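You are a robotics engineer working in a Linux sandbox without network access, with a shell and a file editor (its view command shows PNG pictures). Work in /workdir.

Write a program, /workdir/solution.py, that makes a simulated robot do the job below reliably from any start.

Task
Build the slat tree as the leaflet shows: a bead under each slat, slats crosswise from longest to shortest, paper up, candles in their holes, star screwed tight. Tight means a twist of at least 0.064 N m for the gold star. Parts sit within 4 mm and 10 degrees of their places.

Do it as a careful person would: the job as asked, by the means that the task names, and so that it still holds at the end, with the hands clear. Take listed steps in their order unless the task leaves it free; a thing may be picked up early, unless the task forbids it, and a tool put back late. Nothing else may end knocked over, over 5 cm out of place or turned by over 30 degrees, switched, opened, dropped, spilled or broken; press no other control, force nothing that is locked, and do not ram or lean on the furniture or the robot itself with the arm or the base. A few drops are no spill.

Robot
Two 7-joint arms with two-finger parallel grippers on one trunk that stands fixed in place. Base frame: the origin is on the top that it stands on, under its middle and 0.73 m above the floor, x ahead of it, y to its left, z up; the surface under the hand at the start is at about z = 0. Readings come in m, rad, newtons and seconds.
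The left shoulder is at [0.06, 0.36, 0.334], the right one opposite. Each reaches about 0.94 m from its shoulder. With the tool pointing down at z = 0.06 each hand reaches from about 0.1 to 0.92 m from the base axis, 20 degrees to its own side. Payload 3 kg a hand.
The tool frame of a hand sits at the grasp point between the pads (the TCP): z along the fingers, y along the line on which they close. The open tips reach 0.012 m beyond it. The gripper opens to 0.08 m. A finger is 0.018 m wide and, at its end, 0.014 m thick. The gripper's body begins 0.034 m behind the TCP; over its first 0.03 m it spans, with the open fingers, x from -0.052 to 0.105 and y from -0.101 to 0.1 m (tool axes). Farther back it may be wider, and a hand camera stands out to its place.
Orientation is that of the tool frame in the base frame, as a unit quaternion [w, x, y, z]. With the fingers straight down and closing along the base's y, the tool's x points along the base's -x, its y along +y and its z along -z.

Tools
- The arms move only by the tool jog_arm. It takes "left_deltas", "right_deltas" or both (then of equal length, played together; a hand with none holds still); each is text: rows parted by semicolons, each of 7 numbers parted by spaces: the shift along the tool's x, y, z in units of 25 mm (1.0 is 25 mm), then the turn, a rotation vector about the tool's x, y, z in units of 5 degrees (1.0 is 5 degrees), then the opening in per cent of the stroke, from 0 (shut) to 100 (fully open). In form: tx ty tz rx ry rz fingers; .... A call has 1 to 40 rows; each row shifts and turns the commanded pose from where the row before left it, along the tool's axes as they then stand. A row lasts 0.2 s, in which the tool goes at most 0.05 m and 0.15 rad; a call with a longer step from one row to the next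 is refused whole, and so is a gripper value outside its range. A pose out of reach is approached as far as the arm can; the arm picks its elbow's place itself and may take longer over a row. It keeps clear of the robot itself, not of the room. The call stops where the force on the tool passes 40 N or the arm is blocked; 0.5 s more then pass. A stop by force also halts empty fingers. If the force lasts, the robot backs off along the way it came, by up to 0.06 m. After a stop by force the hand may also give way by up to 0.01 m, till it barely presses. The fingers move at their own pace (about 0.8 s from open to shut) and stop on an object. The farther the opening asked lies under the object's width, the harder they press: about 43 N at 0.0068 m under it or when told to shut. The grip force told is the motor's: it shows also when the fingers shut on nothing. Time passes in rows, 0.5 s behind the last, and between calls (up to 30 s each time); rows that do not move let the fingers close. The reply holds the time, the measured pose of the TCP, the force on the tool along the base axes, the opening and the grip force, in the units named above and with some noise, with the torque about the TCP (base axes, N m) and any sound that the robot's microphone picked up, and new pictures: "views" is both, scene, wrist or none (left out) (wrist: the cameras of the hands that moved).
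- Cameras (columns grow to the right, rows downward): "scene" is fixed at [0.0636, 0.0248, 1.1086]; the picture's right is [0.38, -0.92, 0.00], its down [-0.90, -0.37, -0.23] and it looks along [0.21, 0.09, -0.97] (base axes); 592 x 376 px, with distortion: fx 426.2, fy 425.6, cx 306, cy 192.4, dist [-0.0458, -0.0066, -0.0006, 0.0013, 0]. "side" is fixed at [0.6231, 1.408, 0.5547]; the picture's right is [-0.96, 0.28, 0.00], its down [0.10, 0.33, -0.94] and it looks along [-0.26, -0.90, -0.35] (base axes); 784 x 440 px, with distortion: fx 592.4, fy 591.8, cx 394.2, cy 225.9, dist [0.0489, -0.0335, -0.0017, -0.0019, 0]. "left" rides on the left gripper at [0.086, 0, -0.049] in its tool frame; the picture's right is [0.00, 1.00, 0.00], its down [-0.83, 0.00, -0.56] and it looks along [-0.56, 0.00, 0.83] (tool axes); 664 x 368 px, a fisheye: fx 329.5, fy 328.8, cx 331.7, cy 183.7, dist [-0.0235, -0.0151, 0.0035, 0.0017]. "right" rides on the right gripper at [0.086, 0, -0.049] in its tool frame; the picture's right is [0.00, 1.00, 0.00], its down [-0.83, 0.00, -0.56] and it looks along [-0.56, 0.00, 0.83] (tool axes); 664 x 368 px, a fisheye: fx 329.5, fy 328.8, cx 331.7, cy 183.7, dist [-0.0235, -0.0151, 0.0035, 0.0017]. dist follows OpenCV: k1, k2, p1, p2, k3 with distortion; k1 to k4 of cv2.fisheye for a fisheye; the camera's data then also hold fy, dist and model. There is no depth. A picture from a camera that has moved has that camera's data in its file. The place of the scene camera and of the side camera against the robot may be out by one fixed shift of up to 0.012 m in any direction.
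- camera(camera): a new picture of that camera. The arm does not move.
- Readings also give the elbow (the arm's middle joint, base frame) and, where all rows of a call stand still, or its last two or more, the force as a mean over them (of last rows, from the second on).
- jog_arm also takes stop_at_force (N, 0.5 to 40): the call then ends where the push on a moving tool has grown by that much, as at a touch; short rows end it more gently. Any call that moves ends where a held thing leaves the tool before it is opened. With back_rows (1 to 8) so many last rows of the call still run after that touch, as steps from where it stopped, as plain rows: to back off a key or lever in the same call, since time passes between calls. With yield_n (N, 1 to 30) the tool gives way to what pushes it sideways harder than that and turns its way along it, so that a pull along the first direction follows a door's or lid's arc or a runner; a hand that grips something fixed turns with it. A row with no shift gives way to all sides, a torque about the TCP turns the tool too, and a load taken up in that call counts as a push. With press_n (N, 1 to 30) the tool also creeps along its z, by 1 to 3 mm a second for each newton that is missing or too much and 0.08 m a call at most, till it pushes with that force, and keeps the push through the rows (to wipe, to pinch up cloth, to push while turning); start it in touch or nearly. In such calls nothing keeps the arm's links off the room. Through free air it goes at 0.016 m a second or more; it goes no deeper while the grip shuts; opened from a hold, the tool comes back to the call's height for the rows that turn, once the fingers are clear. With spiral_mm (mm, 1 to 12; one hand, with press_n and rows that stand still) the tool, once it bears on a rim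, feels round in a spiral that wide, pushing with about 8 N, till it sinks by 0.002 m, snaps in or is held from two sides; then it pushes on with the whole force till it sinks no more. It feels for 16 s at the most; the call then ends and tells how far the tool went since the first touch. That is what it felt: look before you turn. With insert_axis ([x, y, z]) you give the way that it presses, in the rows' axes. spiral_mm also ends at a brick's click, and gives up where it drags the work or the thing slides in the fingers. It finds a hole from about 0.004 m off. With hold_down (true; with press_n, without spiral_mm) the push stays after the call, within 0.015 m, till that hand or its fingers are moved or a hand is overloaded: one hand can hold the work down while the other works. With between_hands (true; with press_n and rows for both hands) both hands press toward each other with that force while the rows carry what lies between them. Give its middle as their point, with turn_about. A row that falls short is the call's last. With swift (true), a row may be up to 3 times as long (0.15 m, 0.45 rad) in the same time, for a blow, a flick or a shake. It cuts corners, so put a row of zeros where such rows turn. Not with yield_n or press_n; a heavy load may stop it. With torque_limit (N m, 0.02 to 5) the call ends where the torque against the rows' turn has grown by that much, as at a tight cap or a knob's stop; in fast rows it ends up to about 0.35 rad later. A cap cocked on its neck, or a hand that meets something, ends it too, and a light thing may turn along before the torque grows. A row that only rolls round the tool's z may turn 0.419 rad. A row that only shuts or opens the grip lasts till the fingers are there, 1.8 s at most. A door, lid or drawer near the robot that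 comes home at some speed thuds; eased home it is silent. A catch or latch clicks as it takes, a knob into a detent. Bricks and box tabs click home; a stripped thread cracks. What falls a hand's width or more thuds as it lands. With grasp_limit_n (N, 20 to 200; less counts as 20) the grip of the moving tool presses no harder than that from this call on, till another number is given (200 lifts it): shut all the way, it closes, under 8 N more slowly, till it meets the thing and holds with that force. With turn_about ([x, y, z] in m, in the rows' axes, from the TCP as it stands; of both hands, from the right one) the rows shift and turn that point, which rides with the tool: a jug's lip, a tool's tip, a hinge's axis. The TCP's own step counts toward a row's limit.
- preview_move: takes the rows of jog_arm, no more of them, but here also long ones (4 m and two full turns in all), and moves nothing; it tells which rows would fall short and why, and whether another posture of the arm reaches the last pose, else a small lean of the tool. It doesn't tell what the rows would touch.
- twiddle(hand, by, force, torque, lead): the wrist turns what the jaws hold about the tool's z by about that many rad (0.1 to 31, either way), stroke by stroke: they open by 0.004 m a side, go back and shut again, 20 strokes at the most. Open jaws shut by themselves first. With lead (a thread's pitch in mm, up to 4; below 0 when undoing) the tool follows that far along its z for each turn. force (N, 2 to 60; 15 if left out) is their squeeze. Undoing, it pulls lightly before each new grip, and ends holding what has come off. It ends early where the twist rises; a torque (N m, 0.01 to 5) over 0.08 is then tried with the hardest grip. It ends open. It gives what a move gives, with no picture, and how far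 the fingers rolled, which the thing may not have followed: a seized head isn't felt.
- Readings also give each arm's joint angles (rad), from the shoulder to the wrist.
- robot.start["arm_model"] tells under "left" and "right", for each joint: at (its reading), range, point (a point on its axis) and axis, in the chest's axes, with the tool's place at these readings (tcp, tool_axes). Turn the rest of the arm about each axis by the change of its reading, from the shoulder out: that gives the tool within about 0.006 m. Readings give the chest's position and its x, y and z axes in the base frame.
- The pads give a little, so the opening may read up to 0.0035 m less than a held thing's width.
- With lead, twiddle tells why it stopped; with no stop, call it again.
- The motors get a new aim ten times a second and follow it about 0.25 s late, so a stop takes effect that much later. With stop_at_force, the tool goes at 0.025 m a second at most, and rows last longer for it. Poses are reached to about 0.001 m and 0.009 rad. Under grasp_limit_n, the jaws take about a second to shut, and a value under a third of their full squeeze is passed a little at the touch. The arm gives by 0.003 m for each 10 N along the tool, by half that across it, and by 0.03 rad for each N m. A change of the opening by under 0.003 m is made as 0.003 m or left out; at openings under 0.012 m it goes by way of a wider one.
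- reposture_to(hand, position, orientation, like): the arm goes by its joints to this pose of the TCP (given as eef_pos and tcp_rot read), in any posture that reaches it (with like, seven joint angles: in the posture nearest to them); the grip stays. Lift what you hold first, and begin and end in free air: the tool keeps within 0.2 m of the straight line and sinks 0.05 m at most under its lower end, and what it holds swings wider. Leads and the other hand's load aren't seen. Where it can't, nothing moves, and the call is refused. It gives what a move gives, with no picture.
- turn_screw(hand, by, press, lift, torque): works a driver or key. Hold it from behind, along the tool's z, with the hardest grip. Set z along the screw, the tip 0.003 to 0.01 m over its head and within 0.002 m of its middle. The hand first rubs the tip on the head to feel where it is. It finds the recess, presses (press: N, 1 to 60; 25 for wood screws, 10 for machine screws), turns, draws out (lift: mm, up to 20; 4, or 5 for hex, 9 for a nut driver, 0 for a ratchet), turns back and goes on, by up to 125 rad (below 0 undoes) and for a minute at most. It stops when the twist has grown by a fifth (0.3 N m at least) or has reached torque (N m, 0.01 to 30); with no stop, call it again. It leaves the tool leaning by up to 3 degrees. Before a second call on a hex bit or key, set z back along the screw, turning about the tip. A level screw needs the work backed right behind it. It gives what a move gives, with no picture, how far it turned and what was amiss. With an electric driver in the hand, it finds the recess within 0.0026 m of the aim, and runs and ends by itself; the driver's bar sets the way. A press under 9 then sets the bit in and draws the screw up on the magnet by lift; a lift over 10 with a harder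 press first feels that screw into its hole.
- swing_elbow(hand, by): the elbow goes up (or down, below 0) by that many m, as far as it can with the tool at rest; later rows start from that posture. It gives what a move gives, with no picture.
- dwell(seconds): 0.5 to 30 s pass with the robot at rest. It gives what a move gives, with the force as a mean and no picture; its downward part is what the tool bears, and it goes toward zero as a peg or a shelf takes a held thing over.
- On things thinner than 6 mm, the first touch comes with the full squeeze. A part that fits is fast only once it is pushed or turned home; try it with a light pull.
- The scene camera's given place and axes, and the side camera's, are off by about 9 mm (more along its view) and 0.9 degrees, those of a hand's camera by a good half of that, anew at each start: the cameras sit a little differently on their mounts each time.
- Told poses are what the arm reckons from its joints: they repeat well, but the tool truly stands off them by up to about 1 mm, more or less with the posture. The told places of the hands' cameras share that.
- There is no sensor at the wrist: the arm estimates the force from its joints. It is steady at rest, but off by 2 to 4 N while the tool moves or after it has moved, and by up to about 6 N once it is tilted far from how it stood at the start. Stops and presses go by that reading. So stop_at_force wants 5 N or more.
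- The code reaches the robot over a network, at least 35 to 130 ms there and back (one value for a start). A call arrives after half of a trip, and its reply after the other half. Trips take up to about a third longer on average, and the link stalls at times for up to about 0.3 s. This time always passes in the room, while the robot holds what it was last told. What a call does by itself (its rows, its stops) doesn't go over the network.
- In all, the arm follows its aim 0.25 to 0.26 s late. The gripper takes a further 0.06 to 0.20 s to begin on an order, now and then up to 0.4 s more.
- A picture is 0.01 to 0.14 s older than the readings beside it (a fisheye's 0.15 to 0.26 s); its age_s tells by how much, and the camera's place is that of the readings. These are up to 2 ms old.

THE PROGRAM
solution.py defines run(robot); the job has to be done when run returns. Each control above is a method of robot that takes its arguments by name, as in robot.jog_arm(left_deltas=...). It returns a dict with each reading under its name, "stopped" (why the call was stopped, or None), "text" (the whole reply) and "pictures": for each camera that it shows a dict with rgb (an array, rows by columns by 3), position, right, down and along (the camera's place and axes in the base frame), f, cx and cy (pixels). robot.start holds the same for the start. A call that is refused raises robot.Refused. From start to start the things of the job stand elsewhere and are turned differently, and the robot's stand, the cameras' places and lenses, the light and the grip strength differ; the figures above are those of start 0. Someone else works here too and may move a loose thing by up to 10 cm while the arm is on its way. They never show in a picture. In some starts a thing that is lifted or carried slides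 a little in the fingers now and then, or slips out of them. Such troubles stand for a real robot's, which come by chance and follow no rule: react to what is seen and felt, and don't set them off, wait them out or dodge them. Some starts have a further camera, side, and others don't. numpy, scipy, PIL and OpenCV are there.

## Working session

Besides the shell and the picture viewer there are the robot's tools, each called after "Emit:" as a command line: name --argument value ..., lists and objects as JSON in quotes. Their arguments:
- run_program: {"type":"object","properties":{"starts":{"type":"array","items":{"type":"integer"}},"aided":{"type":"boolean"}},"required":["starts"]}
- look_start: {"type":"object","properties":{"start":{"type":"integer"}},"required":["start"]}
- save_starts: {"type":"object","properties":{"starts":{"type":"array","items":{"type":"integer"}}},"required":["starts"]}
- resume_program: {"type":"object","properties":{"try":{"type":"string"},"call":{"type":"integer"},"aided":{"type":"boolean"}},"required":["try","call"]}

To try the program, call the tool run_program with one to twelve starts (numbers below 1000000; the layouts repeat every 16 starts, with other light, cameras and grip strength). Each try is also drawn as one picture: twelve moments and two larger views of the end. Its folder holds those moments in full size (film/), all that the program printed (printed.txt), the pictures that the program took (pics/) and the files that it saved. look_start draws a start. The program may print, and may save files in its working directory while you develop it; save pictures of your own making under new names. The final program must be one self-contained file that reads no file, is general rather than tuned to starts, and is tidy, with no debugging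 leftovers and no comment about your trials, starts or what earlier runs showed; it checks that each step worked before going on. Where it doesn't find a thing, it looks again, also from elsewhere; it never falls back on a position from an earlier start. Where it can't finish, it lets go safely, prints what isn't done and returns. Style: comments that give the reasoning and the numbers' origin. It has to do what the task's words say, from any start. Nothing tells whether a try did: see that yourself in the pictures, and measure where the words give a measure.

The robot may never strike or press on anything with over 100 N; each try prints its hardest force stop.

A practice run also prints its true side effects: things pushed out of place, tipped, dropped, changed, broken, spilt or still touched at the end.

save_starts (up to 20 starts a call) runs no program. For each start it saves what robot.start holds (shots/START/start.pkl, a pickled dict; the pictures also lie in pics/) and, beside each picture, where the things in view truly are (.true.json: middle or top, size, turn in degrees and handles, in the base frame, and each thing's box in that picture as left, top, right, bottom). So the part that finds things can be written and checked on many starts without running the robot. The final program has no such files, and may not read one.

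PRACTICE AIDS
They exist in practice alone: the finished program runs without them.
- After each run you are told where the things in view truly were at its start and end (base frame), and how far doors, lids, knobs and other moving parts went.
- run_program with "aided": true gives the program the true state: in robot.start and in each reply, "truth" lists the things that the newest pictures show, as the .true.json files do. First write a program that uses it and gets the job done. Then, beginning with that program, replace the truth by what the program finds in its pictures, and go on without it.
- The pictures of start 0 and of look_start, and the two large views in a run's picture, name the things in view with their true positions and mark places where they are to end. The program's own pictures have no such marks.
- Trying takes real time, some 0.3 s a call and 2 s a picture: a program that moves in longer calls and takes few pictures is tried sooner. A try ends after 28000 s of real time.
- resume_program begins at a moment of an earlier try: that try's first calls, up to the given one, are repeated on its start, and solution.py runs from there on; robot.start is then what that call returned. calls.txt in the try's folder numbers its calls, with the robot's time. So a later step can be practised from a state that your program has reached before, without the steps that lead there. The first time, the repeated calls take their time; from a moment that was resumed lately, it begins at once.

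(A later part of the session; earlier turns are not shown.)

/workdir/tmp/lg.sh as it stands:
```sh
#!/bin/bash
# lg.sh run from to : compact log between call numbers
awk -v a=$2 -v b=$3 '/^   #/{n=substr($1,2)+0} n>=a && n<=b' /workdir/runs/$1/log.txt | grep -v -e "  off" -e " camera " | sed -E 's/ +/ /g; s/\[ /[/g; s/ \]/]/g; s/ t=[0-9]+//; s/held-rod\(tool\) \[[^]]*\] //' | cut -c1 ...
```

```bash
cd /workdir && for s in 321 322 323 324 326 327 328 329 331 332 333 334; do echo -n "$s: "; grep "pressed" runs/045_start$s/log.txt | awk '{printf "%s ", $2}'; echo; done; ls runs/045_start321 | grep -v pkl
```

```text
321: 0.1 -0.7 1.5 9.1 -0.2 1.1 0.8 
322: 0.3 -0.1 1.3 -0.2 -0.1 1.3 
323: -0.2 0.2 -0.3 -0.1 0.2 1.1 
324: -0.1 1.0 0.9 -0.5 1.1 0.4 
326: -0.4 -0.1 0.4 0.2 -0.1 0.4 
327: 0.1 -0.5 1.5 -0.4 1.4 0.4 
328: 1.5 0.1 0.9 1.2 1.5 -0.5 
329: -0.1 -0.1 -0.0 -0.2 0.3 1.2 
331: -0.4 -0.3 1.5 -0.6 -0.5 -0.2 
332: -0.3 0.3 -0.4 -0.2 0.8 -0.1 
333: 2.0 -0.1 -0.6 9.5 -0.3 1.7 1.0 
334: 0.3 -0.2 -0.1 1.5 0.0 1.6 
calls.txt
film
film.png
log.txt
pics
printed.txt
solution.py
```

```bash
cd /workdir && echo 322; tmp/lg.sh 045_start322 238 245 190; echo 326; tmp/lg.sh 045_start326 84 92 190;  tmp/lg.sh 045_start326 295 303 190; echo 328; tmp/lg.sh 045_start328 373 380 190; echo 331; tmp/lg.sh 045_start331 516 525 190; echo 334; tmp/lg.sh 045_start334 60 82 190; tmp/lg.sh 045_start334 302 310 190; cat tmp/show2.py
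```

```text
322
 #238 repo l [418.4 -34.8 199.9] F [1.6 -0.2 1.2] Tz 0.05 gap 42.8 
 #239 repo l [486.2 -108.8 87.7] F [1.6 0.1 -2.2] Tz 0.13 gap 42.8 
 fit 110 mm slat True 0.98/1.00 [483.3 -60.1 15.8] h90.3 ERR [-0.7 -0.1 0.8] tilt 1/0 yaw 0.3
 #242 jog_ l [483.3 -109.8 88.] F [2.2 -0.9 -1.6] Tz 0.08 gap 42.8 
 #243 jog_ l [483.6 -110.2 35.5] F [2.3 -0.7 -0.4] Tz 0.15 gap 42.8 stop_=10 STOP stopped in row 4 (left hand): the force on the tool changed by as much as was asked; the commanded pose now 
 #244 jog_ l [482.5 -110.2 87.9] F [3. -0.7 -4.4] Tz 0.11 gap 42.8 
 TROUBLE the fingers missed the 110 mm slat
 #245 repo l [482.1 -110. 200.1] F [2. -2.8 -3.] Tz 0.03 gap 42.8 
326
 #84 repo l [122.1 696.7 400.7] F [-0.3 1. 0.2] Tz -0.02 gap 43.2 
 #85 repo l [325.7 511.4 84.6] F [0.3 0.6 0.2] Tz 0.01 gap 43.2 
 fit 230 mm slat True 0.95/0.69 [324.5 501.2 15.4] h89.8 ERR [0.5 1.2 0.4] tilt 0/0 yaw -0.2
 #88 jog_ l [324.5 512.6 84.8] F [0.5 0.9 0.3] Tz 0.03 gap 43.2 
 #89 jog_ l [323.6 511.6 35.4] F [-1.2 0.6 0.4] Tz -0.02 gap 43.2 stop_=10 STOP stopped in row 4 (left hand): the force on the tool changed by as much as was asked; the commanded pose now li
 #90 jog_ l [323.5 511.6 35.1] F [-1.1 1.6 1.2] Tz -0.08 gap 43.2 STOP stopped in row 2 (left hand): the force on the tool passed its limit at 40 N (the readings are from after the 
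 TROUBLE the left hand fell short: stopped in row 2 (left hand): the force on the tool passed its limit at 40 N (the readings are from after the stop); the commanded pose is now the measured
 #91 repo l [300.4 430.6 342.9] F [1.2 0.9 -0.6] Tz -0.32 gap 43.2 
 #295 repo r [401.7 -330.9 401.] F [-0.7 1. -2.4] Tz 0.05 gap 42.8 
 #296 repo r [134.4 -71.4 80.6] F [-0.7 0.7 -0.3] Tz 0.05 gap 42.8 
 fit bead True 0.98/1.00 [139.2 -66.4 13.6] h11.5 ERR [0.2 2.6 -3.4] tilt 4/0
 #299 jog_ r [133.5 -67.8 78.8] F [-0.5 0.5 -0.9] Tz 0.07 gap 42.8 
 #300 jog_ r [138.6 -66.8 21.6] F [0. 0.2 -0.9] Tz 0.13 gap 42.8 stop_=10 STOP stopped in row 4 (right hand): the force on the tool passed its limit at 40 N (the readings are from after the 
 #301 jog_ r [138.6 -66.8 21.7] F [0.1 -0.1 -0.9] Tz 0.11 gap 29.2 
 #302 jog_ r [134.2 -68.6 78.5] F [-1.4 0. -2.4] Tz -0.04 gap 29.2 
 #303 repo r [298.9 -6.1 234.] F [0.1 -0.6 -1.3] Tz -0.02 gap 29.2 
328
 #373 repo r [497.6 -320. 559.2] F [1.6 1.4 1.5] Tz 0.09 gap 43.2 
 #374 repo r [223.4 -102.2 82.5] F [0.4 0.4 0.5] Tz 0.07 gap 43.2 
 fit bead True 0.98/1.00 [223.5 -101.4 15.4] h-172.8 ERR [1.5 0.6 -1.6] tilt 3/0
 #377 jog_ r [224.9 -103.1 81.6] F [0.3 -0.8 1.9] Tz 0.01 gap 43.2 
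 #378 jog_ r [224.1 -103.3 30.5] F [0.7 -1.7 2.3] Tz 0.03 gap 43.2 stop_=10 STOP stopped in row 4 (right hand): the force on the tool passed its limit at 40 N (the readings are from after th
 #379 jog_ r [224.3 -103.6 81.] F [0.4 0.8 1.8] Tz 0.07 gap 43.2 
 TROUBLE the fingers missed the bead
 #380 repo r [400.1 -329.9 560.4] F [1.3 -0.4 2.3] Tz -0.07 gap 43.2 
331
 #516 jog_ l [-240.1 739.8 419.8] F [0.1 0.3 0.3] Tz 0.13 gap 35.0 
 #517 repo l [355.4 533.7 400.8] F [-0.6 1.2 0.3] Tz 0.08 gap 35.0 
 #518 repo l [544.1 341.4 419.8] F [-1. 1. 0.3] Tz 0.08 gap 35.0 
 #519 repo l [167.3 25.3 76.] F [0. 1.7 0.8] Tz 0.26 gap 35.0 
 fit star True 0.95/1.00 [170.9 26.1 15.4] h74.6 
 #522 jog_ l [169.3 27.3 79.6] F [-0.7 0.6 0.4] Tz 0.06 gap 35.0 
 #523 jog_ l [170.6 25.6 22.7] F [0.1 0.6 0.3] Tz 0.01 gap 35.0 stop_=10 STOP stopped in row 5 (left hand): the force on the tool passed its limit at 49 N (the readings are from after the 
 #524 jog_ l [169.5 27.6 78.6] F [0.3 0.2 -1.] Tz -0.12 gap 35.0 
 TROUBLE the fingers missed the star
 #525 repo l [396. 294.7 400.6] F [-1. 0.9 -1.2] Tz 0.12 gap 35.0 
334
 #60 jog_ r [358.7 130.7 253.4] F [0. 0.2 0.] Tz 0.07 gap 42.9 
 #61 repo r [306.7 45.4 273.7] F [0.4 1. -0.3] Tz 0.14 gap 42.9 
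 #62 repo r [172.4 28.3 79.6] F [0.8 0.4 -0.8] Tz 0.23 gap 42.9 
 fit bead True 0.98/1.00 [176.4 24.5 11.7] h-10.1 ERR [-1.6 -0.5 -2.3] tilt 38/39
 #65 jog_ r [172.4 28.7 77.7] F [0.4 1.2 0.] Tz 0.16 gap 42.9 
 #66 jog_ r [173.3 24.6 18.8] F [0.5 0.1 -0.3] Tz 0.09 gap 42.9 stop_=10 STOP stopped in row 4 (right hand): the force on the tool passed its limit at 40 N (the readings are from after the 
 #67 jog_ r [173.2 24.6 19.2] F [0.5 -0.7 2.2] Tz 0.09 gap 28.9 
 #68 jog_ r [173.4 28.4 77.5] F [-0.4 1.9 -0.4] Tz 0.12 gap 28.9 
 #69 repo r [338.3 36.2 419.3] F [-0.2 1. -0.5] Tz -0.08 gap 28.9 
 #70 repo r [360.9 130.6 247.5] F [-1. -0.4 1.1] Tz 0.21 gap 28.9 
 #71 jog_ r [360.7 175.2 247.6] F [-2. -0.8 -0.3] Tz 0.22 gap 28.9 
 fit bead True 0.98/0.98 [360.4 173.3 241.1] h-13.1 ERR [-0.6 -1.7 1.1] tilt 1/0
 tree 1 0.79/0.54 [358.5 129.2 8.9] h0.3 tilt 0.07 grip [3.7 0.4 6.6]
 #74 jog_ r [358.8 130.6 246.1] F [0.3 0.9 0.1] Tz 0.22 gap 28.9 
 #75 jog_ r [359.1 131.1 196.1] F [-0.4 -0.2 -0.3] Tz 0.26 gap 28.9 stop_=6 
 #76 jog_ r [359.8 131.7 196.3] F [-0.1 0.2 -0.3] Tz 0.27 gap 42.9 thud
 #77 jog_ r [359.4 175.1 246.] F [-0.2 -0.2 0.6] Tz 0.16 gap 42.9 
 tree 1 0.82/0.52 [358.6 129.1 9.] h0.3 tilt 0.06 
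 fit bead False 0.50/0.03 [358.6 129.1 52.4] h-14.7 ERR [-0.4 -0.9 -0.6] tilt 0/0
 TROUBLE the bead didn't slide down to its place
 #80 repo r [399.9 -330.2 540.4] F [0.5 0.5 -0.1] Tz 0.17 gap 42.9 
 #81 repo l [217.5 664.7 400.3] F [-0.8 -0.4 -0.3] Tz -0.11 gap 80.0 
 #82 repo l [349.4 329.6 343.] F [-0.4 0.7 0.3] Tz -0.07 gap 80.0 
 #302 repo l [-240.9 739.3 419.8] F [-0.8 0.3 -0.4] Tz -0.10 gap 43.3 
 #303 repo r [294.2 -323.1 77.7] F [0.9 0.3 0.6] Tz 0.32 gap 43.3 
 fit bead True 0.98/1.00 [299.3 -320.4 11.7] h-33.9 ERR [0.3 -0.4 -0.3] tilt 26/27
 #306 jog_ r [295.2 -323.3 75.4] F [1. 1.2 1.5] Tz 0.39 gap 43.3 
 #307 jog_ r [298.8 -321.1 18.] F [0.3 1. 1.] Tz 0.27 gap 43.3 stop_=10 STOP stopped in row 4 (right hand): the force on the tool changed by as much as was asked; the commanded pose now l 
 #308 jog_ r [299.3 -321.8 18.1] F [0.4 1.2 0.6] Tz 0.22 gap 28.9 
 #309 jog_ r [294.5 -321.7 76.1] F [0.2 1.4 0.5] Tz -0.07 gap 28.9 
 #310 repo r [515.2 -195.1 419.] F [-1. 2.2 0.3] Tz 0.06 gap 28.9 
# show2.py run/n[:thing-name-part] ... : crops round held thing or named thing
exec(open('/workdir/tmp/v.py').read())
ims=[]
for a in sys.argv[1:]:
    a,_,what=a.partition(':'); run,n=a.split('/'); b='b' in n
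    sc,v=rec(run.replace('.','_start'),int(n.strip('b')),'before' if b else 'after')
    if what:
        aim=carry(v.hand.pose,(0,0,.05)); T=[min([t for t in sc.known() if what in t.name],key=lambda t:norm(t.place-aim))]
        if 'F' in n: pass
        ims.append(draw(v,T,sc.known(),z=3,crop=(440,330)))
    else: ims.append(cv2.resize(draw(v,sc.known()[1:],sc.known(),z=1.5),(660,366),interpolation=cv2.INTER_AREA))
sheet(ims,min(len(ims),3 if what else 2))
```

```bash
cd /workdir && python tmp/show2.py 045.322/241 045.326/87 045.328/376 045.331/521 045.326/298 045.334/79
```

```text
(no output)
```

View /workdir/tmp/a.png

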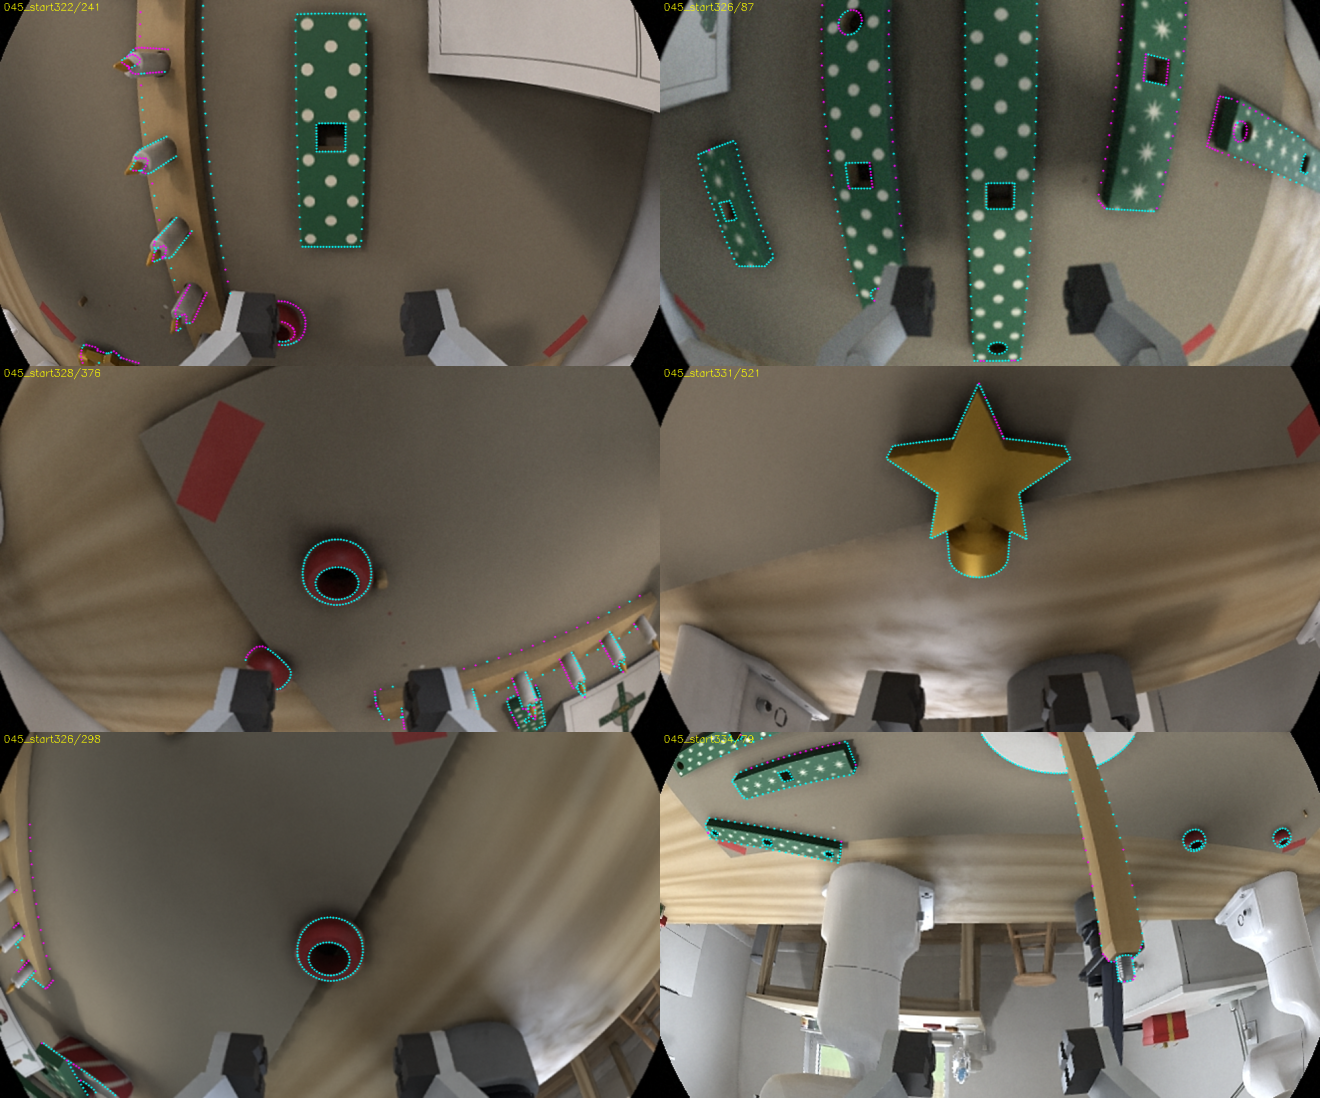

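```bash
cd /workdir && tmp/lg.sh 045_start326 80 84 150 | grep -v " fit " ; tmp/lg.sh 045_start326 91 200 150 | grep -v -e " repo " -e "fit candle" -e "fit bead"| head -70; echo; tmp/lg.sh 045_start322 236 290 150 | grep -v -e " repo " -e "fit candle" | head -40; grep -n "^ *\(88\|89\|90\)[ .:]" runs/045_start326/calls.txt | cut -c1-400
```

```text
 tree 1 0.90/0.95 [309.6 229.8 8.9] h0.6 tilt 0.04 
STEP 1 0 call 81 real 584 cpu 70
 way bead 7.0s left cost 25.9 grasp 6.6 lean 45 yaw -148
 way bead 3.4s left cost 13.9 grasp 1.1 lean 8 yaw -130
 way 140 mm slat 2.0s left cost 16.0 grasp 2.0 lean 30 yaw 85
 way 230 mm slat 7.8s left cost 5.8 grasp 1.0 lean 15 yaw 90
 #82 repo r [399.9 -330.3 540.] F [-0.6 -0.2 -0.7] Tz 0.05 gap 43.2 
 #83 jog_ l [-240.2 739.9 419.6] F [0.5 2.2 -0.1] Tz 0.14 gap 43.2 
 #84 repo l [122.1 696.7 400.7] F [-0.3 1. 0.2] Tz -0.02 gap 43.2 
 tree 8 0.89/6.23 [310. 230.6 8.6] h0.4 tilt 0.10 
 fit rack True 0.71/5.38 [354.9 -35.3 9.] h89.7 
 fit 230 mm slat False 0.18/5.82 
 fit 200 mm slat True 0.92/4.62 [106.3 482.3 13.6] h168.1 ERR [1.3 1.3 0.6] tilt 4/4 yaw 0.1
 fit 170 mm slat True 0.95/5.35 [391.1 490.7 15.6] h89.9 ERR [2.1 0.7 0.6] tilt 3/0 yaw -0.1
 fit 140 mm slat True 0.97/5.83 [252.3 440.2 14.9] h85.1 ERR [1.3 1.2 -0.1] tilt 1/0 yaw 0.1
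 fit 110 mm slat True 0.96/4.18 [326.3 -222.2 12.4] h139.0 ERR [0.3 -1.2 -0.6] tilt 8/9 yaw -0.0
 fit 80 mm slat True 0.95/4.79 [492.1 512.2 16.6] h97.7 ERR [2.1 0.2 1.6] tilt 0/0 yaw -0.3
 fit star True 0.90/5.00 [474.8 -52.9 19.9] h-176.9 
 fit 230 mm slat False 0.04/5.90 0.04/5.91 0.03/5.70 0.03/5.71 0.02/5.54 0.02/5.52 0.02/5.42 0.01/5.36..25 
 fit 230 mm slat True 0.18/5.82 0.91/6.00 [303. 448.6 14.9] h89.9 ERR [2. 1.6 -0.1] tilt 3/0 yaw -0.1
 surveyed 94s missing [] 1 0
STEP 1 0 call 118 real 722 cpu 97
 way bead 3.1s right cost 22.4 grasp 3.7 lean 38 yaw -143
 way bead 4.1s right cost 13.8 grasp 1.6 lean 15 yaw -117
 way 140 mm slat 1.3s left cost 21.5 grasp 6.1 lean 40 yaw 85
 way 230 mm slat 10.0s left cost 7.9 grasp 3.6 lean 0 yaw 90
 fit 230 mm slat True 0.98/0.38 [301.7 448. 16.] h89.7 ERR [0.7 1. 1.] tilt 0/0 yaw -0.3
 #124 jog_ l [302.3 546.4 82.7] F [0.2 0.5 0.3] Tz 0.08 gap 43.2 
 #125 jog_ l [301.3 547.1 22.7] F [0.1 1.4 0.6] Tz 0.09 gap 43.2 stop_=10 
 #126 jog_ l [301.3 547.1 22.8] F [0.1 1.3 0.6] Tz 0.09 gap 29.6 
 #127 jog_ l [301.4 545.3 83.8] F [1.1 1.7 -1.6] Tz 0.01 gap 29.6 
 #130 jog_ l [355.8 133.1 246.3] F [-0.5 0.9 -0.5] Tz 0.06 gap 29.6 
 fit 230 mm slat True 0.98/0.36 [354.9 232.4 239.6] h-89.3 ERR [0.9 -0.6 0.6] tilt 0/1 yaw -0.3
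 tree 1 0.92/0.05 [309.9 230.4 9.] h0.5 tilt 0.00 grip [99.2 0. 6.2]
 #133 jog_ l [309.8 130.9 245.8] F [0.1 0.5 -0.3] Tz 0.20 gap 29.6 
 #134 jog_ l [310.3 130. 196.5] F [0.1 0.7 0.] Tz 0.04 gap 29.6 stop_=6 
 #135 jog_ l [310.3 130. 196.5] F [-0.1 0.8 0.4] Tz 0.07 gap 42.8 thud
 #136 jog_ l [354.7 132.3 246.4] F [0. 0.9 0.9] Tz 0.01 gap 42.8 
 tree 1 0.95/0.09 [310.3 230.7 9.1] h0.5 tilt 0.00 
 fit 230 mm slat True 0.96/0.38 [310.2 230.4 66.] h-89.5 ERR [1.2 0.4 -0.] tilt 0/0 yaw -0.5
STEP 2 0 call 138 real 803 cpu 109
 way bead 7.4s left cost 12.6 grasp 2.7 lean 22 yaw -143
 #143 jog_ l [283. 70. 81.4] F [0. 0.8 -0.4] Tz 0.36 gap 42.8 
 #144 jog_ l [302.6 83.4 26.8] F [0.3 0.1 -0.2] Tz 0.25 gap 42.8 stop_=10 
 #145 jog_ l [302.6 83.3 26.8] F [0. 0.5 -0.2] Tz 0.24 gap 29.2 
 #146 jog_ l [283.2 69.9 81.3] F [0.6 0.9 -0.8] Tz 0.25 gap 29.2 
 #149 jog_ l [299.4 186.7 248.2] F [1.2 1.2 -1.] Tz -0.03 gap 29.2 
 tree 1 0.92/0.60 [310.3 230. 8.9] h0.4 tilt 0.09 grip [-3.7 0.2 10.]
 #152 jog_ l [310.9 229. 250.] F [0.8 0.8 -0.6] Tz 0.02 gap 29.2 
 #153 jog_ l [311.7 229.8 199.2] F [1.9 0.5 -0.6] Tz -0.12 gap 28.8 stop_=6 
 #154 jog_ l [311.7 229.8 199.2] F [1.8 0.6 -0.5] Tz -0.13 gap 43.2 thud
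 #155 jog_ l [298.7 185.5 249.7] F [-0.5 0.9 -0.5] Tz -0.16 gap 43.2 
 tree 1 0.88/0.53 [310.5 229.8 9.] h0.4 tilt 0.02 
STEP 3 0 call 157 real 850 cpu 113
 way bead 4.1s left cost 13.5 grasp 1.1 lean 8 yaw -102
 way 140 mm slat 2.3s left cost 16.1 grasp 2.0 lean 30 yaw 85
 way 200 mm slat 3.7s left cost 12.4 grasp 6.7 lean 40 yaw -12
 fit 200 mm slat True 0.93/0.78 [106.4 480.7 13.3] h168.1 ERR [1.4 -0.3 0.3] tilt 5/4 yaw 0.1
 #162 jog_ l [197.1 461.6 93.] F [1.5 1.8 -1.3] Tz -0.04 gap 43.2 
 #163 jog_ l [196.4 462.4 80.9] F [1.1 0.8 -0.3] Tz -0.16 gap 43.2 stop_=10 
 #164 jog_ l [196.9 462.3 80.9] F [1.1 0.7 -0.2] Tz -0.16 gap 43.2 
 TROUBLE the left hand fell short: out of reach
 tree 8 0.85/3.59 [310.1 230.5 8.7] h0.3 tilt 0.12 
 fit rack True 0.66/5.41 [354.8 -35.2 9.] h89.9 
 fit 200 mm slat True 0.92/4.62 [106.3 482.4 13.5] h168.1 ERR [1.3 1.4 0.5] tilt 4/4 yaw 0.1
 fit 170 mm slat True 0.94/5.40 [391.1 490.7 15.7] h89.8 ERR [2.1 0.7 0.7] tilt 3/0 yaw -0.2
 fit 140 mm slat True 0.96/5.83 [252.3 440.2 14.7] h85.2 ERR [1.3 1.2 -0.3] tilt 4/0 yaw 0.2
 fit 110 mm slat True 0.95/4.17 [326.3 -222.3 12.3] h139.1 ERR [0.3 -1.3 -0.7] tilt 9/9 yaw 0.1
 fit 80 mm slat True 0.96/4.79 [492. 512.4 16.6] h97.9 ERR [2. 0.4 1.6] tilt 2/0 yaw -0.1
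 fit star True 0.92/5.00 [474.9 -52.8 20.] h-176.5 
 surveyed 64s missing [] 3 0
STEP 3 0 call 192 real 939 cpu 128
 way bead 5.5s right cost 13.8 grasp 1.6 lean 15 yaw -117
 way 140 mm slat 2.9s left cost 16.0 grasp 2.0 lean 30 yaw 85
 way 200 mm slat 3.5s left cost 13.0 grasp 6.7 lean 40 yaw -12
 fit 200 mm slat True 0.92/0.78 [106.6 480.6 13.4] h168.2 ERR [1.6 -0.4 0.4] tilt 5/4 yaw 0.2
 #198 jog_ l [197.8 461.9 93.4] F [0.4 0.8 -0.7] Tz -0.20 gap 43.2 
 #199 jog_ l [197.6 461.9 91.7] F [-0.2 0.5 -0.8] Tz -0.15 gap 43.2 stop_=10 
 #200 jog_ l [197.6 461.9 91.7] F [-0.2 0.5 -0.9] Tz -0.15 gap 43.2 

 tree 1 0.90/0.26 [358.3 180.4 9.2] h-0.3 tilt 0.06 
 fit bead True 0.90/0.47 [359.1 180.5 160.] h104.8 ERR [0.1 0.5 0.] tilt 0/0
STEP 9 0 call 237 real 1056 cpu 115
 way 110 mm slat 0.8s left cost 7.3 grasp 3.5 lean 15 yaw -90
 fit 110 mm slat True 0.98/1.00 [483.3 -60.1 15.8] h90.3 ERR [-0.7 -0.1 0.8] tilt 1/0 yaw 0.3
 #242 jog_ l [483.3 -109.8 88.] F [2.2 -0.9 -1.6] Tz 0.08 gap 42.8 
 #243 jog_ l [483.6 -110.2 35.5] F [2.3 -0.7 -0.4] Tz 0.15 gap 42.8 stop_=10 STOP stopped in row 4 (left hand): the force on the tool changed by as mu
 #244 jog_ l [482.5 -110.2 87.9] F [3. -0.7 -4.4] Tz 0.11 gap 42.8 
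 TROUBLE the fingers missed the 110 mm slat
 tree 8 0.88/1.82 [359.5 180.9 9.4] h-0.3 tilt 0.13 
 fit rack True 0.61/5.28 [406.1 -84.7 9.] h90.2 
 fit 110 mm slat False 0.05/4.99 
 fit 80 mm slat True 0.97/4.90 [527.7 428.4 15.9] h11.4 ERR [-0.3 1.4 0.9] tilt 4/0 yaw 0.4
 fit bead True 0.95/3.57 [454.1 -175.4 13.6] h26.2 ERR [3.1 -0.4 -3.4] tilt 2/0
 fit star False 0.92/4.06 
 fit 110 mm slat False 0.05/1.69 0.07/2.06 0.07/2.33 0.03/2.62 0.02/3.42 0.00/2.90 0.04/2.78 0.04/2.96..16 
 fit 110 mm slat True 0.05/4.99 0.92/3.94 [515.1 -143.1 12.4] h92.2 ERR [3.1 -0.1 -2.6] tilt 2/0 yaw 0.2
 fit star False 
 fit star True 0.92/4.06 0.92/4.06 [248.5 -258.4 19.4] h75.8 
 surveyed 66s missing [] 9 0
STEP 9 0 call 272 real 1134 cpu 126
 way 110 mm slat 1.1s right cost 5.6 grasp 0.0 lean 0 yaw 92
 fit 110 mm slat True 0.98/1.00 [513.5 -143.7 15.7] h91.8 ERR [1.5 -0.7 0.7] tilt 0/0 yaw -0.2
 #277 jog_ r [512. -135.2 82.1] F [0. 1.9 1.4] Tz -0.09 gap 43.2 
 #278 jog_ r [512. -135.8 22.] F [-1.2 1.4 3.1] Tz -0.12 gap 43.2 stop_=10 
 #279 jog_ r [511.9 -135.8 21.9] F [-1.3 1.5 2.1] Tz -0.09 gap 29.2 
 #280 jog_ r [512.1 -135.6 81.7] F [-0.6 0.2 1.8] Tz -0.25 gap 29.2 
 #283 jog_ r [315.1 188.7 246.3] F [0.3 1.8 1.5] Tz -0.08 gap 29.2 
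 fit 110 mm slat True 0.95/0.57 [316. 181.4 240.] h90.0 ERR [2. 0.4 1.] tilt 0/0 yaw -0.0
 tree 1 0.91/0.16 [360.5 180.7 8.8] h-0.3 tilt 0.06 grip [7.5 0. 6.9]
 tree 2 0.91/0.48 [360.5 180.7 8.9] h-0.3 tilt 0.07 grip [7.7 -0. 6.9]
88:88 194.8 s jog_arm
89:89 197.8 s jog_arm
90:90 198.6 s jog_arm
```

```bash
cd /workdir; tmp/lg.sh 045_start328 60 260 150 | grep -v -e " repo " -e "fit candle" -e "fit .*slat" -e "fit rack" -e "fit star" | awk '/way bead .* None/{c++; next} {if(c) print "   (" c " x way bead None)"; c=0; print}' | head -90
```

```text
 cams [-5. 0.4 1.4 2.8 4.3 -1.3] [-2.5 -6.2 0. -3.7 -3.6 -1.] [308.9 280.9 8.8] bias [-0.7 0.2 -0.4] [-0.6 1.1 0.6]
 tree 16 0.93/13.53 [308.9 280.6 9.1] h-0.7 tilt 0.08 
 fit bead True 0.99/12.00 [298.9 147.8 17.9] h-5.3 ERR [-0.1 0.8 0.9] tilt 1/0
 fit bead True 0.99/10.09 [223.9 162.9 17.6] h97.3 ERR [-0.1 0.9 0.6] tilt 2/0
 fit bead True 0.99/9.52 [213.9 106. 17.7] h84.1 ERR [-0.1 1. 0.7] tilt 3/0
 fit bead True 0.99/11.32 [211.9 229.7 17.6] h-26.2 ERR [-0.1 0.7 0.6] tilt 1/0
 fit bead True 0.98/8.39 [284.8 -166. 14.4] h6.6 ERR [-0.2 1. 1.4] tilt 36/36
 fit bead True 0.97/9.07 [221.6 -101.5 17.] h44.2 ERR [-0.4 0.5 -0.] tilt 5/0
 surveyed 559s missing [] 0 0
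STEP 0 0 call 61 real 559 cpu 71
 way bead 8.0s right cost 4.4 grasp 0.0 lean 0 yaw 163
 #62 jog_ r [309.1 280.4 253.7] F [2.1 1.6 3.2] Tz -0.08 gap 42.9 
 fit bead False 0.00/1.00 
 fit bead True 0.98/1.00 [214. 313.2 16.5] h2.2 ERR [0. 2.2 -0.5] tilt 1/0
   (1 x way bead None)
 == unblock
   (6 x way bead None)
 way bead 9.5s left cost 17.9 grasp 2.9 lean 26 yaw 55
 way bead 9.2s right cost 15.0 grasp 1.1 lean 8 yaw 145
   (4 x way bead None)
 way bead 2.5s right cost 15.0 grasp 0.6 lean 0 yaw 160
   (4 x way bead None)
 way bead 7.6s right cost 12.3 grasp 0.0 lean 0 yaw 175
 way bead 11.7s right cost 22.4 grasp 5.9 lean 26 yaw -43
   (3 x way bead None)
 way bead 1.2s right cost 13.5 grasp 0.6 lean 0 yaw 145
   (2 x way bead None)
 TROUBLE the bead is out of both hands' reach
 tree 8 0.95/6.63 [309. 280.9 9.7] h-0.5 tilt 0.05 
 fit bead True 0.99/6.00 [299.1 148. 17.8] h-25.6 ERR [0.1 1. 0.8] tilt 1/0
 fit bead True 0.99/6.21 [224.1 163.1 17.9] h139.8 ERR [0.1 1.1 0.9] tilt 3/0
 fit bead True 0.99/6.00 [213.9 106.1 17.1] h104.6 ERR [-0.1 1.1 0.1] tilt 4/0
 fit bead True 0.96/7.38 [214.9 312.2 18.9] h-31.4 ERR [0.9 1.2 1.9] tilt 1/0
 fit bead True 0.98/3.80 [284.8 -166.6 13.1] h9.1 ERR [-0.2 0.4 0.1] tilt 39/36
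 fit bead True 0.98/5.00 [221.6 -102.2 15.5] h46.2 ERR [-0.4 -0.2 -1.5] tilt 6/0
 surveyed 104s missing [] 0 0
STEP 0 0 call 99 real 925 cpu 203
 way bead 2.3s right cost 4.2 grasp 0.0 lean 0 yaw 102
 fit bead True 0.98/1.00 [298.4 148.6 16.8] h-52.9 ERR [-0.6 1.6 -0.2] tilt 3/0
 #103 jog_ r [297.7 150.2 81.9] F [1.4 -1.2 1.8] Tz 0.10 gap 42.9 
 #104 jog_ r [298.6 149.6 22.] F [1. 1. 0.1] Tz 0.17 gap 42.9 stop_=10 
 #105 jog_ r [298.7 149.6 22.1] F [1.2 1.1 0.3] Tz 0.18 gap 29.1 
 #106 jog_ r [298.4 149.4 82.7] F [-0.6 1.5 0.4] Tz -0.01 gap 29.1 
 #109 jog_ r [354.1 282.4 245.1] F [1. 0. 1.8] Tz 0.01 gap 29.1 
 fit bead True 0.90/1.00 [353.4 280.6 238.6] h-55.6 ERR [-0.6 0.6 1.6] tilt 1/0
 tree 1 0.94/1.00 [308.8 281.1 9.] h-0.4 tilt 0.04 grip [2.9 0.1 7.1]
 #112 jog_ r [309. 282.7 245.] F [0.1 0.9 -0.5] Tz 0.02 gap 29.1 
 #113 jog_ r [309.2 283.6 197.3] F [1.2 -1.7 1.7] Tz 0.11 gap 29.1 stop_=6 STOP stopped in row 17 (right hand): the force on the tool changed by as mu
 #114 jog_ r [309.9 284.1 197.2] F [2.4 -0.2 1.1] Tz 0.13 gap 43.2 thud
 #115 jog_ r [353.9 278.5 244.2] F [1. -0.3 -0.3] Tz -0.15 gap 43.2 
 tree 1 0.93/0.95 [308.9 281. 9.3] h-0.4 tilt 0.04 
 fit bead True 0.90/0.73 [308.9 282. 52.9] h-60.4 ERR [-0.1 2. -0.1] tilt 0/0
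STEP 1 0 call 117 real 1078 cpu 266
   (2 x way bead None)
 == unblock
   (5 x way bead None)
 way bead 4.4s right cost 19.2 grasp 4.7 lean 8 yaw 133
 way bead 11.8s left cost 17.0 grasp 3.2 lean 30 yaw 66
 way bead 1.0s right cost 13.8 grasp 1.1 lean 8 yaw 156
   (4 x way bead None)
 way bead 2.1s right cost 14.9 grasp 0.6 lean 0 yaw 156
   (3 x way bead None)
 way bead 3.4s right cost 13.7 grasp 0.6 lean 0 yaw 156
 way bead 3.2s right cost 17.2 grasp 2.7 lean 22 yaw 81
   (3 x way bead None)
 way bead 1.1s right cost 13.5 grasp 0.6 lean 0 yaw 96
 way bead 3.0s left cost 19.5 grasp 3.2 lean 30 yaw 6
   (2 x way bead None)
 TROUBLE the bead is out of both hands' reach
 tree 8 0.90/6.16 [309. 280.8 9.9] h-0.5 tilt 0.09 
 fit bead True 0.98/6.14 [224.1 163.1 18.] h169.1 ERR [0.1 1.1 1.] tilt 2/0
 fit bead True 0.98/6.00 [213.9 106.1 17.4] h130.4 ERR [-0.1 1.1 0.4] tilt 4/0
 fit bead True 0.95/7.36 [214.9 312. 19.] h-25.5 ERR [0.9 1. 2.] tilt 1/0
 fit bead True 0.98/3.72 [284.5 -166.6 13.] h10.5 ERR [-0.5 0.4 0.] tilt 39/36
 fit bead True 0.99/5.00 [221.7 -101.7 16.] h84.4 ERR [-0.3 0.3 -1.] tilt 6/0
 surveyed 76s missing [] 1 0
STEP 1 0 call 148 real 1317 cpu 387
   (2 x way bead None)
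 == unblock
   (6 x way bead None)
 way bead 8.8s left cost 16.6 grasp 2.9 lean 26 yaw 70
 way bead 2.0s right cost 21.8 grasp 5.2 lean 15 yaw 123
   (4 x way bead None)
 way bead 2.9s right cost 23.5 grasp 0.0 lean 0 yaw 145
   (4 x way bead None)
 way bead 5.1s right cost 14.1 grasp 0.6 lean 0 yaw 160
 way bead 4.3s right cost 19.9 grasp 3.0 lean 0 yaw 18
 way bead 4.0s right cost 18.1 grasp 2.6 lean 30 yaw -35
 way bead 2.7s left cost 19.7 grasp 3.2 lean 30 yaw 40
   (1 x way bead None)
```

```bash
cd /workdir && tmp/lg.sh 045_start326 198 245 150 | grep -v -e "fit candle" -e "fit bead" -e "fit rack" -e "fit star" -e "fit \(170\|140\|110\|80\)" | grep -v " repo "; cat src/40_arm.py; cat tmp/d3.py
```

```text
 #198 jog_ l [197.8 461.9 93.4] F [0.4 0.8 -0.7] Tz -0.20 gap 43.2 
 #199 jog_ l [197.6 461.9 91.7] F [-0.2 0.5 -0.8] Tz -0.15 gap 43.2 stop_=10 
 #200 jog_ l [197.6 461.9 91.7] F [-0.2 0.5 -0.9] Tz -0.15 gap 43.2 
 TROUBLE the fingers missed the 200 mm slat
 tree 8 0.86/3.61 [310.1 230.5 8.8] h0.3 tilt 0.13 
 fit 200 mm slat True 0.90/4.64 [106.5 482.1 13.7] h168.1 ERR [1.5 1.1 0.7] tilt 4/4 yaw 0.1
 surveyed 58s missing [] 3 0
STEP 3 0 call 228 real 1027 cpu 142
 way bead 2.5s right cost 13.8 grasp 1.6 lean 15 yaw -116
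 way 140 mm slat 3.9s left cost 16.0 grasp 2.0 lean 30 yaw 85
 way 200 mm slat 4.2s left cost 12.8 grasp 7.0 lean 40 yaw -12
 fit 200 mm slat True 0.92/0.77 [106.4 480.8 13.3] h168.2 ERR [1.4 -0.2 0.3] tilt 5/4 yaw 0.2
 #234 jog_ l [207. 459.3 88.9] F [0.9 0.8 -0.6] Tz -0.22 gap 43.2 
 #235 jog_ l [205.6 459.3 29.1] F [1.6 0.4 0.2] Tz -0.16 gap 43.2 stop_=10 
 #236 jog_ l [205.3 459.2 29.2] F [1.3 1.3 0.3] Tz -0.11 gap 29.2 
 #237 jog_ l [206.5 459.8 88.8] F [0.4 1.2 -1.7] Tz -0.26 gap 29.2 
 #240 jog_ l [412.5 275.6 253.2] F [1.1 0.3 -0.8] Tz -0.42 gap 29.2 
 fit 200 mm slat True 0.94/0.71 [311.4 275.5 237.1] h-179.7 ERR [1.4 0.5 0.1] tilt 4/4 yaw -0.7
 tree 1 0.86/0.39 [310.5 230.2 8.6] h0.3 tilt 0.05 grip [68.4 0.2 76.9]
 tree 2 0.87/0.82 [310.5 230.2 8.5] h0.1 tilt 0.04 grip [68.4 0.1 76.8]


# ---------------------------------------------------------------------------------------------
# The arms' kinematics and shape
# ---------------------------------------------------------------------------------------------

# The hand in its tool frame, from the data sheet and from pictures taken with the other hand:
# body, the box on its -x side, the camera's stalk and the camera on its +x side.
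PALM = (block((-0.021, 0.021), (-0.101, 0.101), (-0.06, -0.034))
        + block((-0.032, 0.032), (-0.104, 0.102), (-0.13, -0.06))
        + block((-0.052, -0.02), (-0.017, 0.017), (-0.078, -0.041))
        + block((-0.04, 0.04), (-0.007, 0.007), (-0.007, 0.007), shift(0.06, 0, -0.072) @ turn("y", -24))
        + block((-0.016, 0.016), (-0.017, 0.017), (-0.028, 0.002), shift(0.086, 0, -0.049) @ turn("y", -34)))
SWEEP = drum(0.11, (-0.13, -0.034))  # what it passes through while the wrist rolls


def fingers(gap):
    solid = []
    for side in (-1, 1):
        solid += block((-0.009, 0.009), sorted((side * gap / 2, side * (gap / 2 + 0.014))), (-0.008, TIP))
        solid += block((-0.011, 0.011), sorted((side * (gap / 2 + 0.004), side * (gap / 2 + 0.026))), (-0.034, -0.008))
    return solid


class Arm:
    """Joint axes from the robot's own model, with balls around the links."""

    def __init__(self, name, start):
        model = start["arm_model"][name]
        chest = pose(start["chest position"], np.array(start["chest axes"]).T)
        self.name = name
        self.zero = np.array(model["at"])
        self.low, self.high = np.array(model["range"]).T
        self.low[3] = 0.75  # the elbow is straight at 0.47; this keeps 7 mm of reach in hand
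        self.points = carry(chest, model["point"])
        self.axes = unit(np.array(model["axis"]) @ chest[:3, :3].T)
        self.tool = chest @ pose(model["tcp"], Rotation.from_matrix(np.array(model["tool_axes"]).T).as_matrix())
        self.shoulder = self.points[1]
        self.sense = np.sign(self.axes[0, 2])  # the left arm counts its rolling joints the other way

        # Link sizes as the scene camera shows them. The forearm passes the wrist on one side.
        p, a, z = self.points, self.axes, self.tool[:3, 2]
        upper, fore = unit(p[2] - p[1]), a[4] * np.sign(a[4] @ (p[4] - p[3]))
        balls = [(0, p[1] - d * UP, 0.058) for d in (0.1, 0.16)]
        balls += [(0, p[1] + d * a[1], 0.062) for d in (-0.07, 0, 0.07)]
        balls += [(0, p[1] - 0.075 * UP - 0.045 * self.sense * a[1], 0.058)]
        balls += [(1, p[1] + d * upper, 0.06) for d in (0.1, 0.17, 0.24, 0.3)]
        balls += [(3, p[3] + d * a[3], 0.06) for d in (-0.055, 0, 0.055)]
        balls += [(3, p[4] - d * fore, 0.06) for d in (0.33, 0.27, 0.21)]
        balls += [(4, p[4] - d * fore + 0.08 * self.sense * a[5], 0.04) for d in (0.15, 0.11, 0.06)]
        balls += [(4, p[4] + 0.07 * self.sense * a[5], 0.058), (5, p[4], 0.055)]
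        balls += [(5, p[6] - d * z, 0.055) for d in (0.147, 0.087)] + [(6, p[6] - 0.032 * z, 0.05)]
        self.link, self.centres, self.radii = (np.array(column) for column in zip(*balls))
        at = pose(self.shoulder * [1, 1, 0])
        # Felt with a slat's end and a finger: from 40 to 150 mm up the column is wider than it looks.
        self.stand = (drum(0.072, (0, 0.04), at) + drum(0.089, (0.038, 0.15), at @ shift(0.011), boxes=8)
                      + block((-0.15, 0.0), (-0.095, 0.095), (0, 0.02), at)
                      + block((-0.15, 0.0), (-0.07, 0.07), (0, 0.13), at))

    def links(self, q):
        """How each link has moved from where the model gives it: (postures, 7, 4, 4)."""
        steps = np.tile(np.eye(4), (len(q), 7, 1, 1))
        turns = ((q - self.zero)[:, :, None] * self.axes).reshape(-1, 3)
        steps[..., :3, :3] = Rotation.from_rotvec(turns).as_matrix().reshape(-1, 7, 3, 3)
        steps[..., :3, 3] = self.points - np.einsum("njab,jb->nja", steps[..., :3, :3], self.points)
        for j in range(1, 7):
            steps[:, j] = steps[:, j - 1] @ steps[:, j]
        return steps

    def tools(self, q):
        return self.links(q)[:, 6] @ self.tool

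    def balls(self, q):
        links = self.links(q)[:, self.link]
        return np.einsum("nbij,bj->nbi", links[..., :3, :3], self.centres) + links[..., :3, 3]

    def strain(self, q):
        """A cost of postures, and its slope: near a joint's end, or with the elbow swung out."""
        over = np.maximum(0.35 - (self.high - q), 0) - np.maximum(0.35 - (q - self.low), 0)
        swing = np.array([0, 0, 0.25, 0, 0.1, 0, 0])
        return (8 * over ** 2 + swing * q ** 2).sum(-1), 16 * over + 2 * swing * q

    def solve(self, q, goals, rounds=40, ease=0.0):
        """Damped least squares from the postures q. With `ease` the elbow also seeks less strain."""
        q = q.copy()
        for i in range(rounds + 1):
            links = self.links(q)
            tools = links[:, 6] @ self.tool
            miss = np.c_[goals[:, :3, 3] - tools[:, :3, 3],
                         0.3 * rotvec(goals[:, :3, :3] @ tools[:, :3, :3].transpose(0, 2, 1))]
            if i == rounds:
                return q, norm(miss, axis=1) < 0.001
            axes = np.einsum("njab,jb->nja", links[..., :3, :3], self.axes)
            points = np.einsum("njab,jb->nja", links[..., :3, :3], self.points) + links[..., :3, 3]
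            J = np.concatenate([np.cross(axes, tools[:, None, :3, 3] - points), 0.3 * axes], axis=2)
            wish = -np.clip(ease * self.strain(q)[1], -0.15, 0.15) * (i < rounds - 6)
            rest = miss - np.einsum("nja,nj->na", J, wish)
            step = wish + (J @ np.linalg.solve(J.transpose(0, 2, 1) @ J + 1e-4 * np.eye(6), rest[..., None]))[..., 0]
            step /= np.maximum(1, np.abs(step).max(axis=1, keepdims=True) / 0.4)
            q = np.clip(q + step, self.low + 0.02, self.high - 0.02)

    def postures(self, goals, swings=(0.0,)):
        """Elbow-up postures for each goal: (goals, tries, 7), and which of them reach it."""
        wrists = goals[:, :3, 3] - 0.2 * goals[:, :3, 2] - self.shoulder
        bearing = np.arctan2(wrists[:, 1], wrists[:, 0])
        yaw = np.arctan2(-goals[:, 0, 1], goals[:, 1, 1])
        roll = wrap(self.sense * (bearing - yaw) - (self.low[6] + self.high[6]) / 2, 2 * np.pi)
        seeds = np.tile([0, 0, 0, 2.3, 0, 0.85, 0], (len(goals), len(swings), 1)).astype(float)
        seeds[..., 0] = self.sense * bearing[:, None] - swings
        seeds[..., 2] = swings
        seeds[..., 6] = (roll + (self.low[6] + self.high[6]) / 2)[:, None]
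        seeds = np.clip(seeds, self.low + 0.1, self.high - 0.1).reshape(-1, 7)
        q, reached = self.solve(seeds, np.repeat(goals, len(swings), axis=0), ease=0.15)
        return q.reshape(len(goals), -1, 7), reached.reshape(len(goals), -1)
# d3.py run.start/call | stuckN ... : dry run one step from a recorded state
exec(open('/workdir/tmp/kin.py').read().replace("sys.argv[0].endswith('kin.py')","False"))
VERB=True
for a in sys.argv[1:]:
    sc=stuck(int(a[5:])) if a.startswith('stuck') else ckpt(a.split('/')[0].replace('.','_start'),int(a.split('/')[1]))
    sc.readings=dict(sc.readings); sc.robot=Kin(sc); job=Job(sc); job.pressed=set(sc.lit); t0=time.time(); print(a)
    try: job.step()
    except Trouble as e: print('  TROUBLE',e)
    print('  %.0fs'%(time.time()-t0))
```

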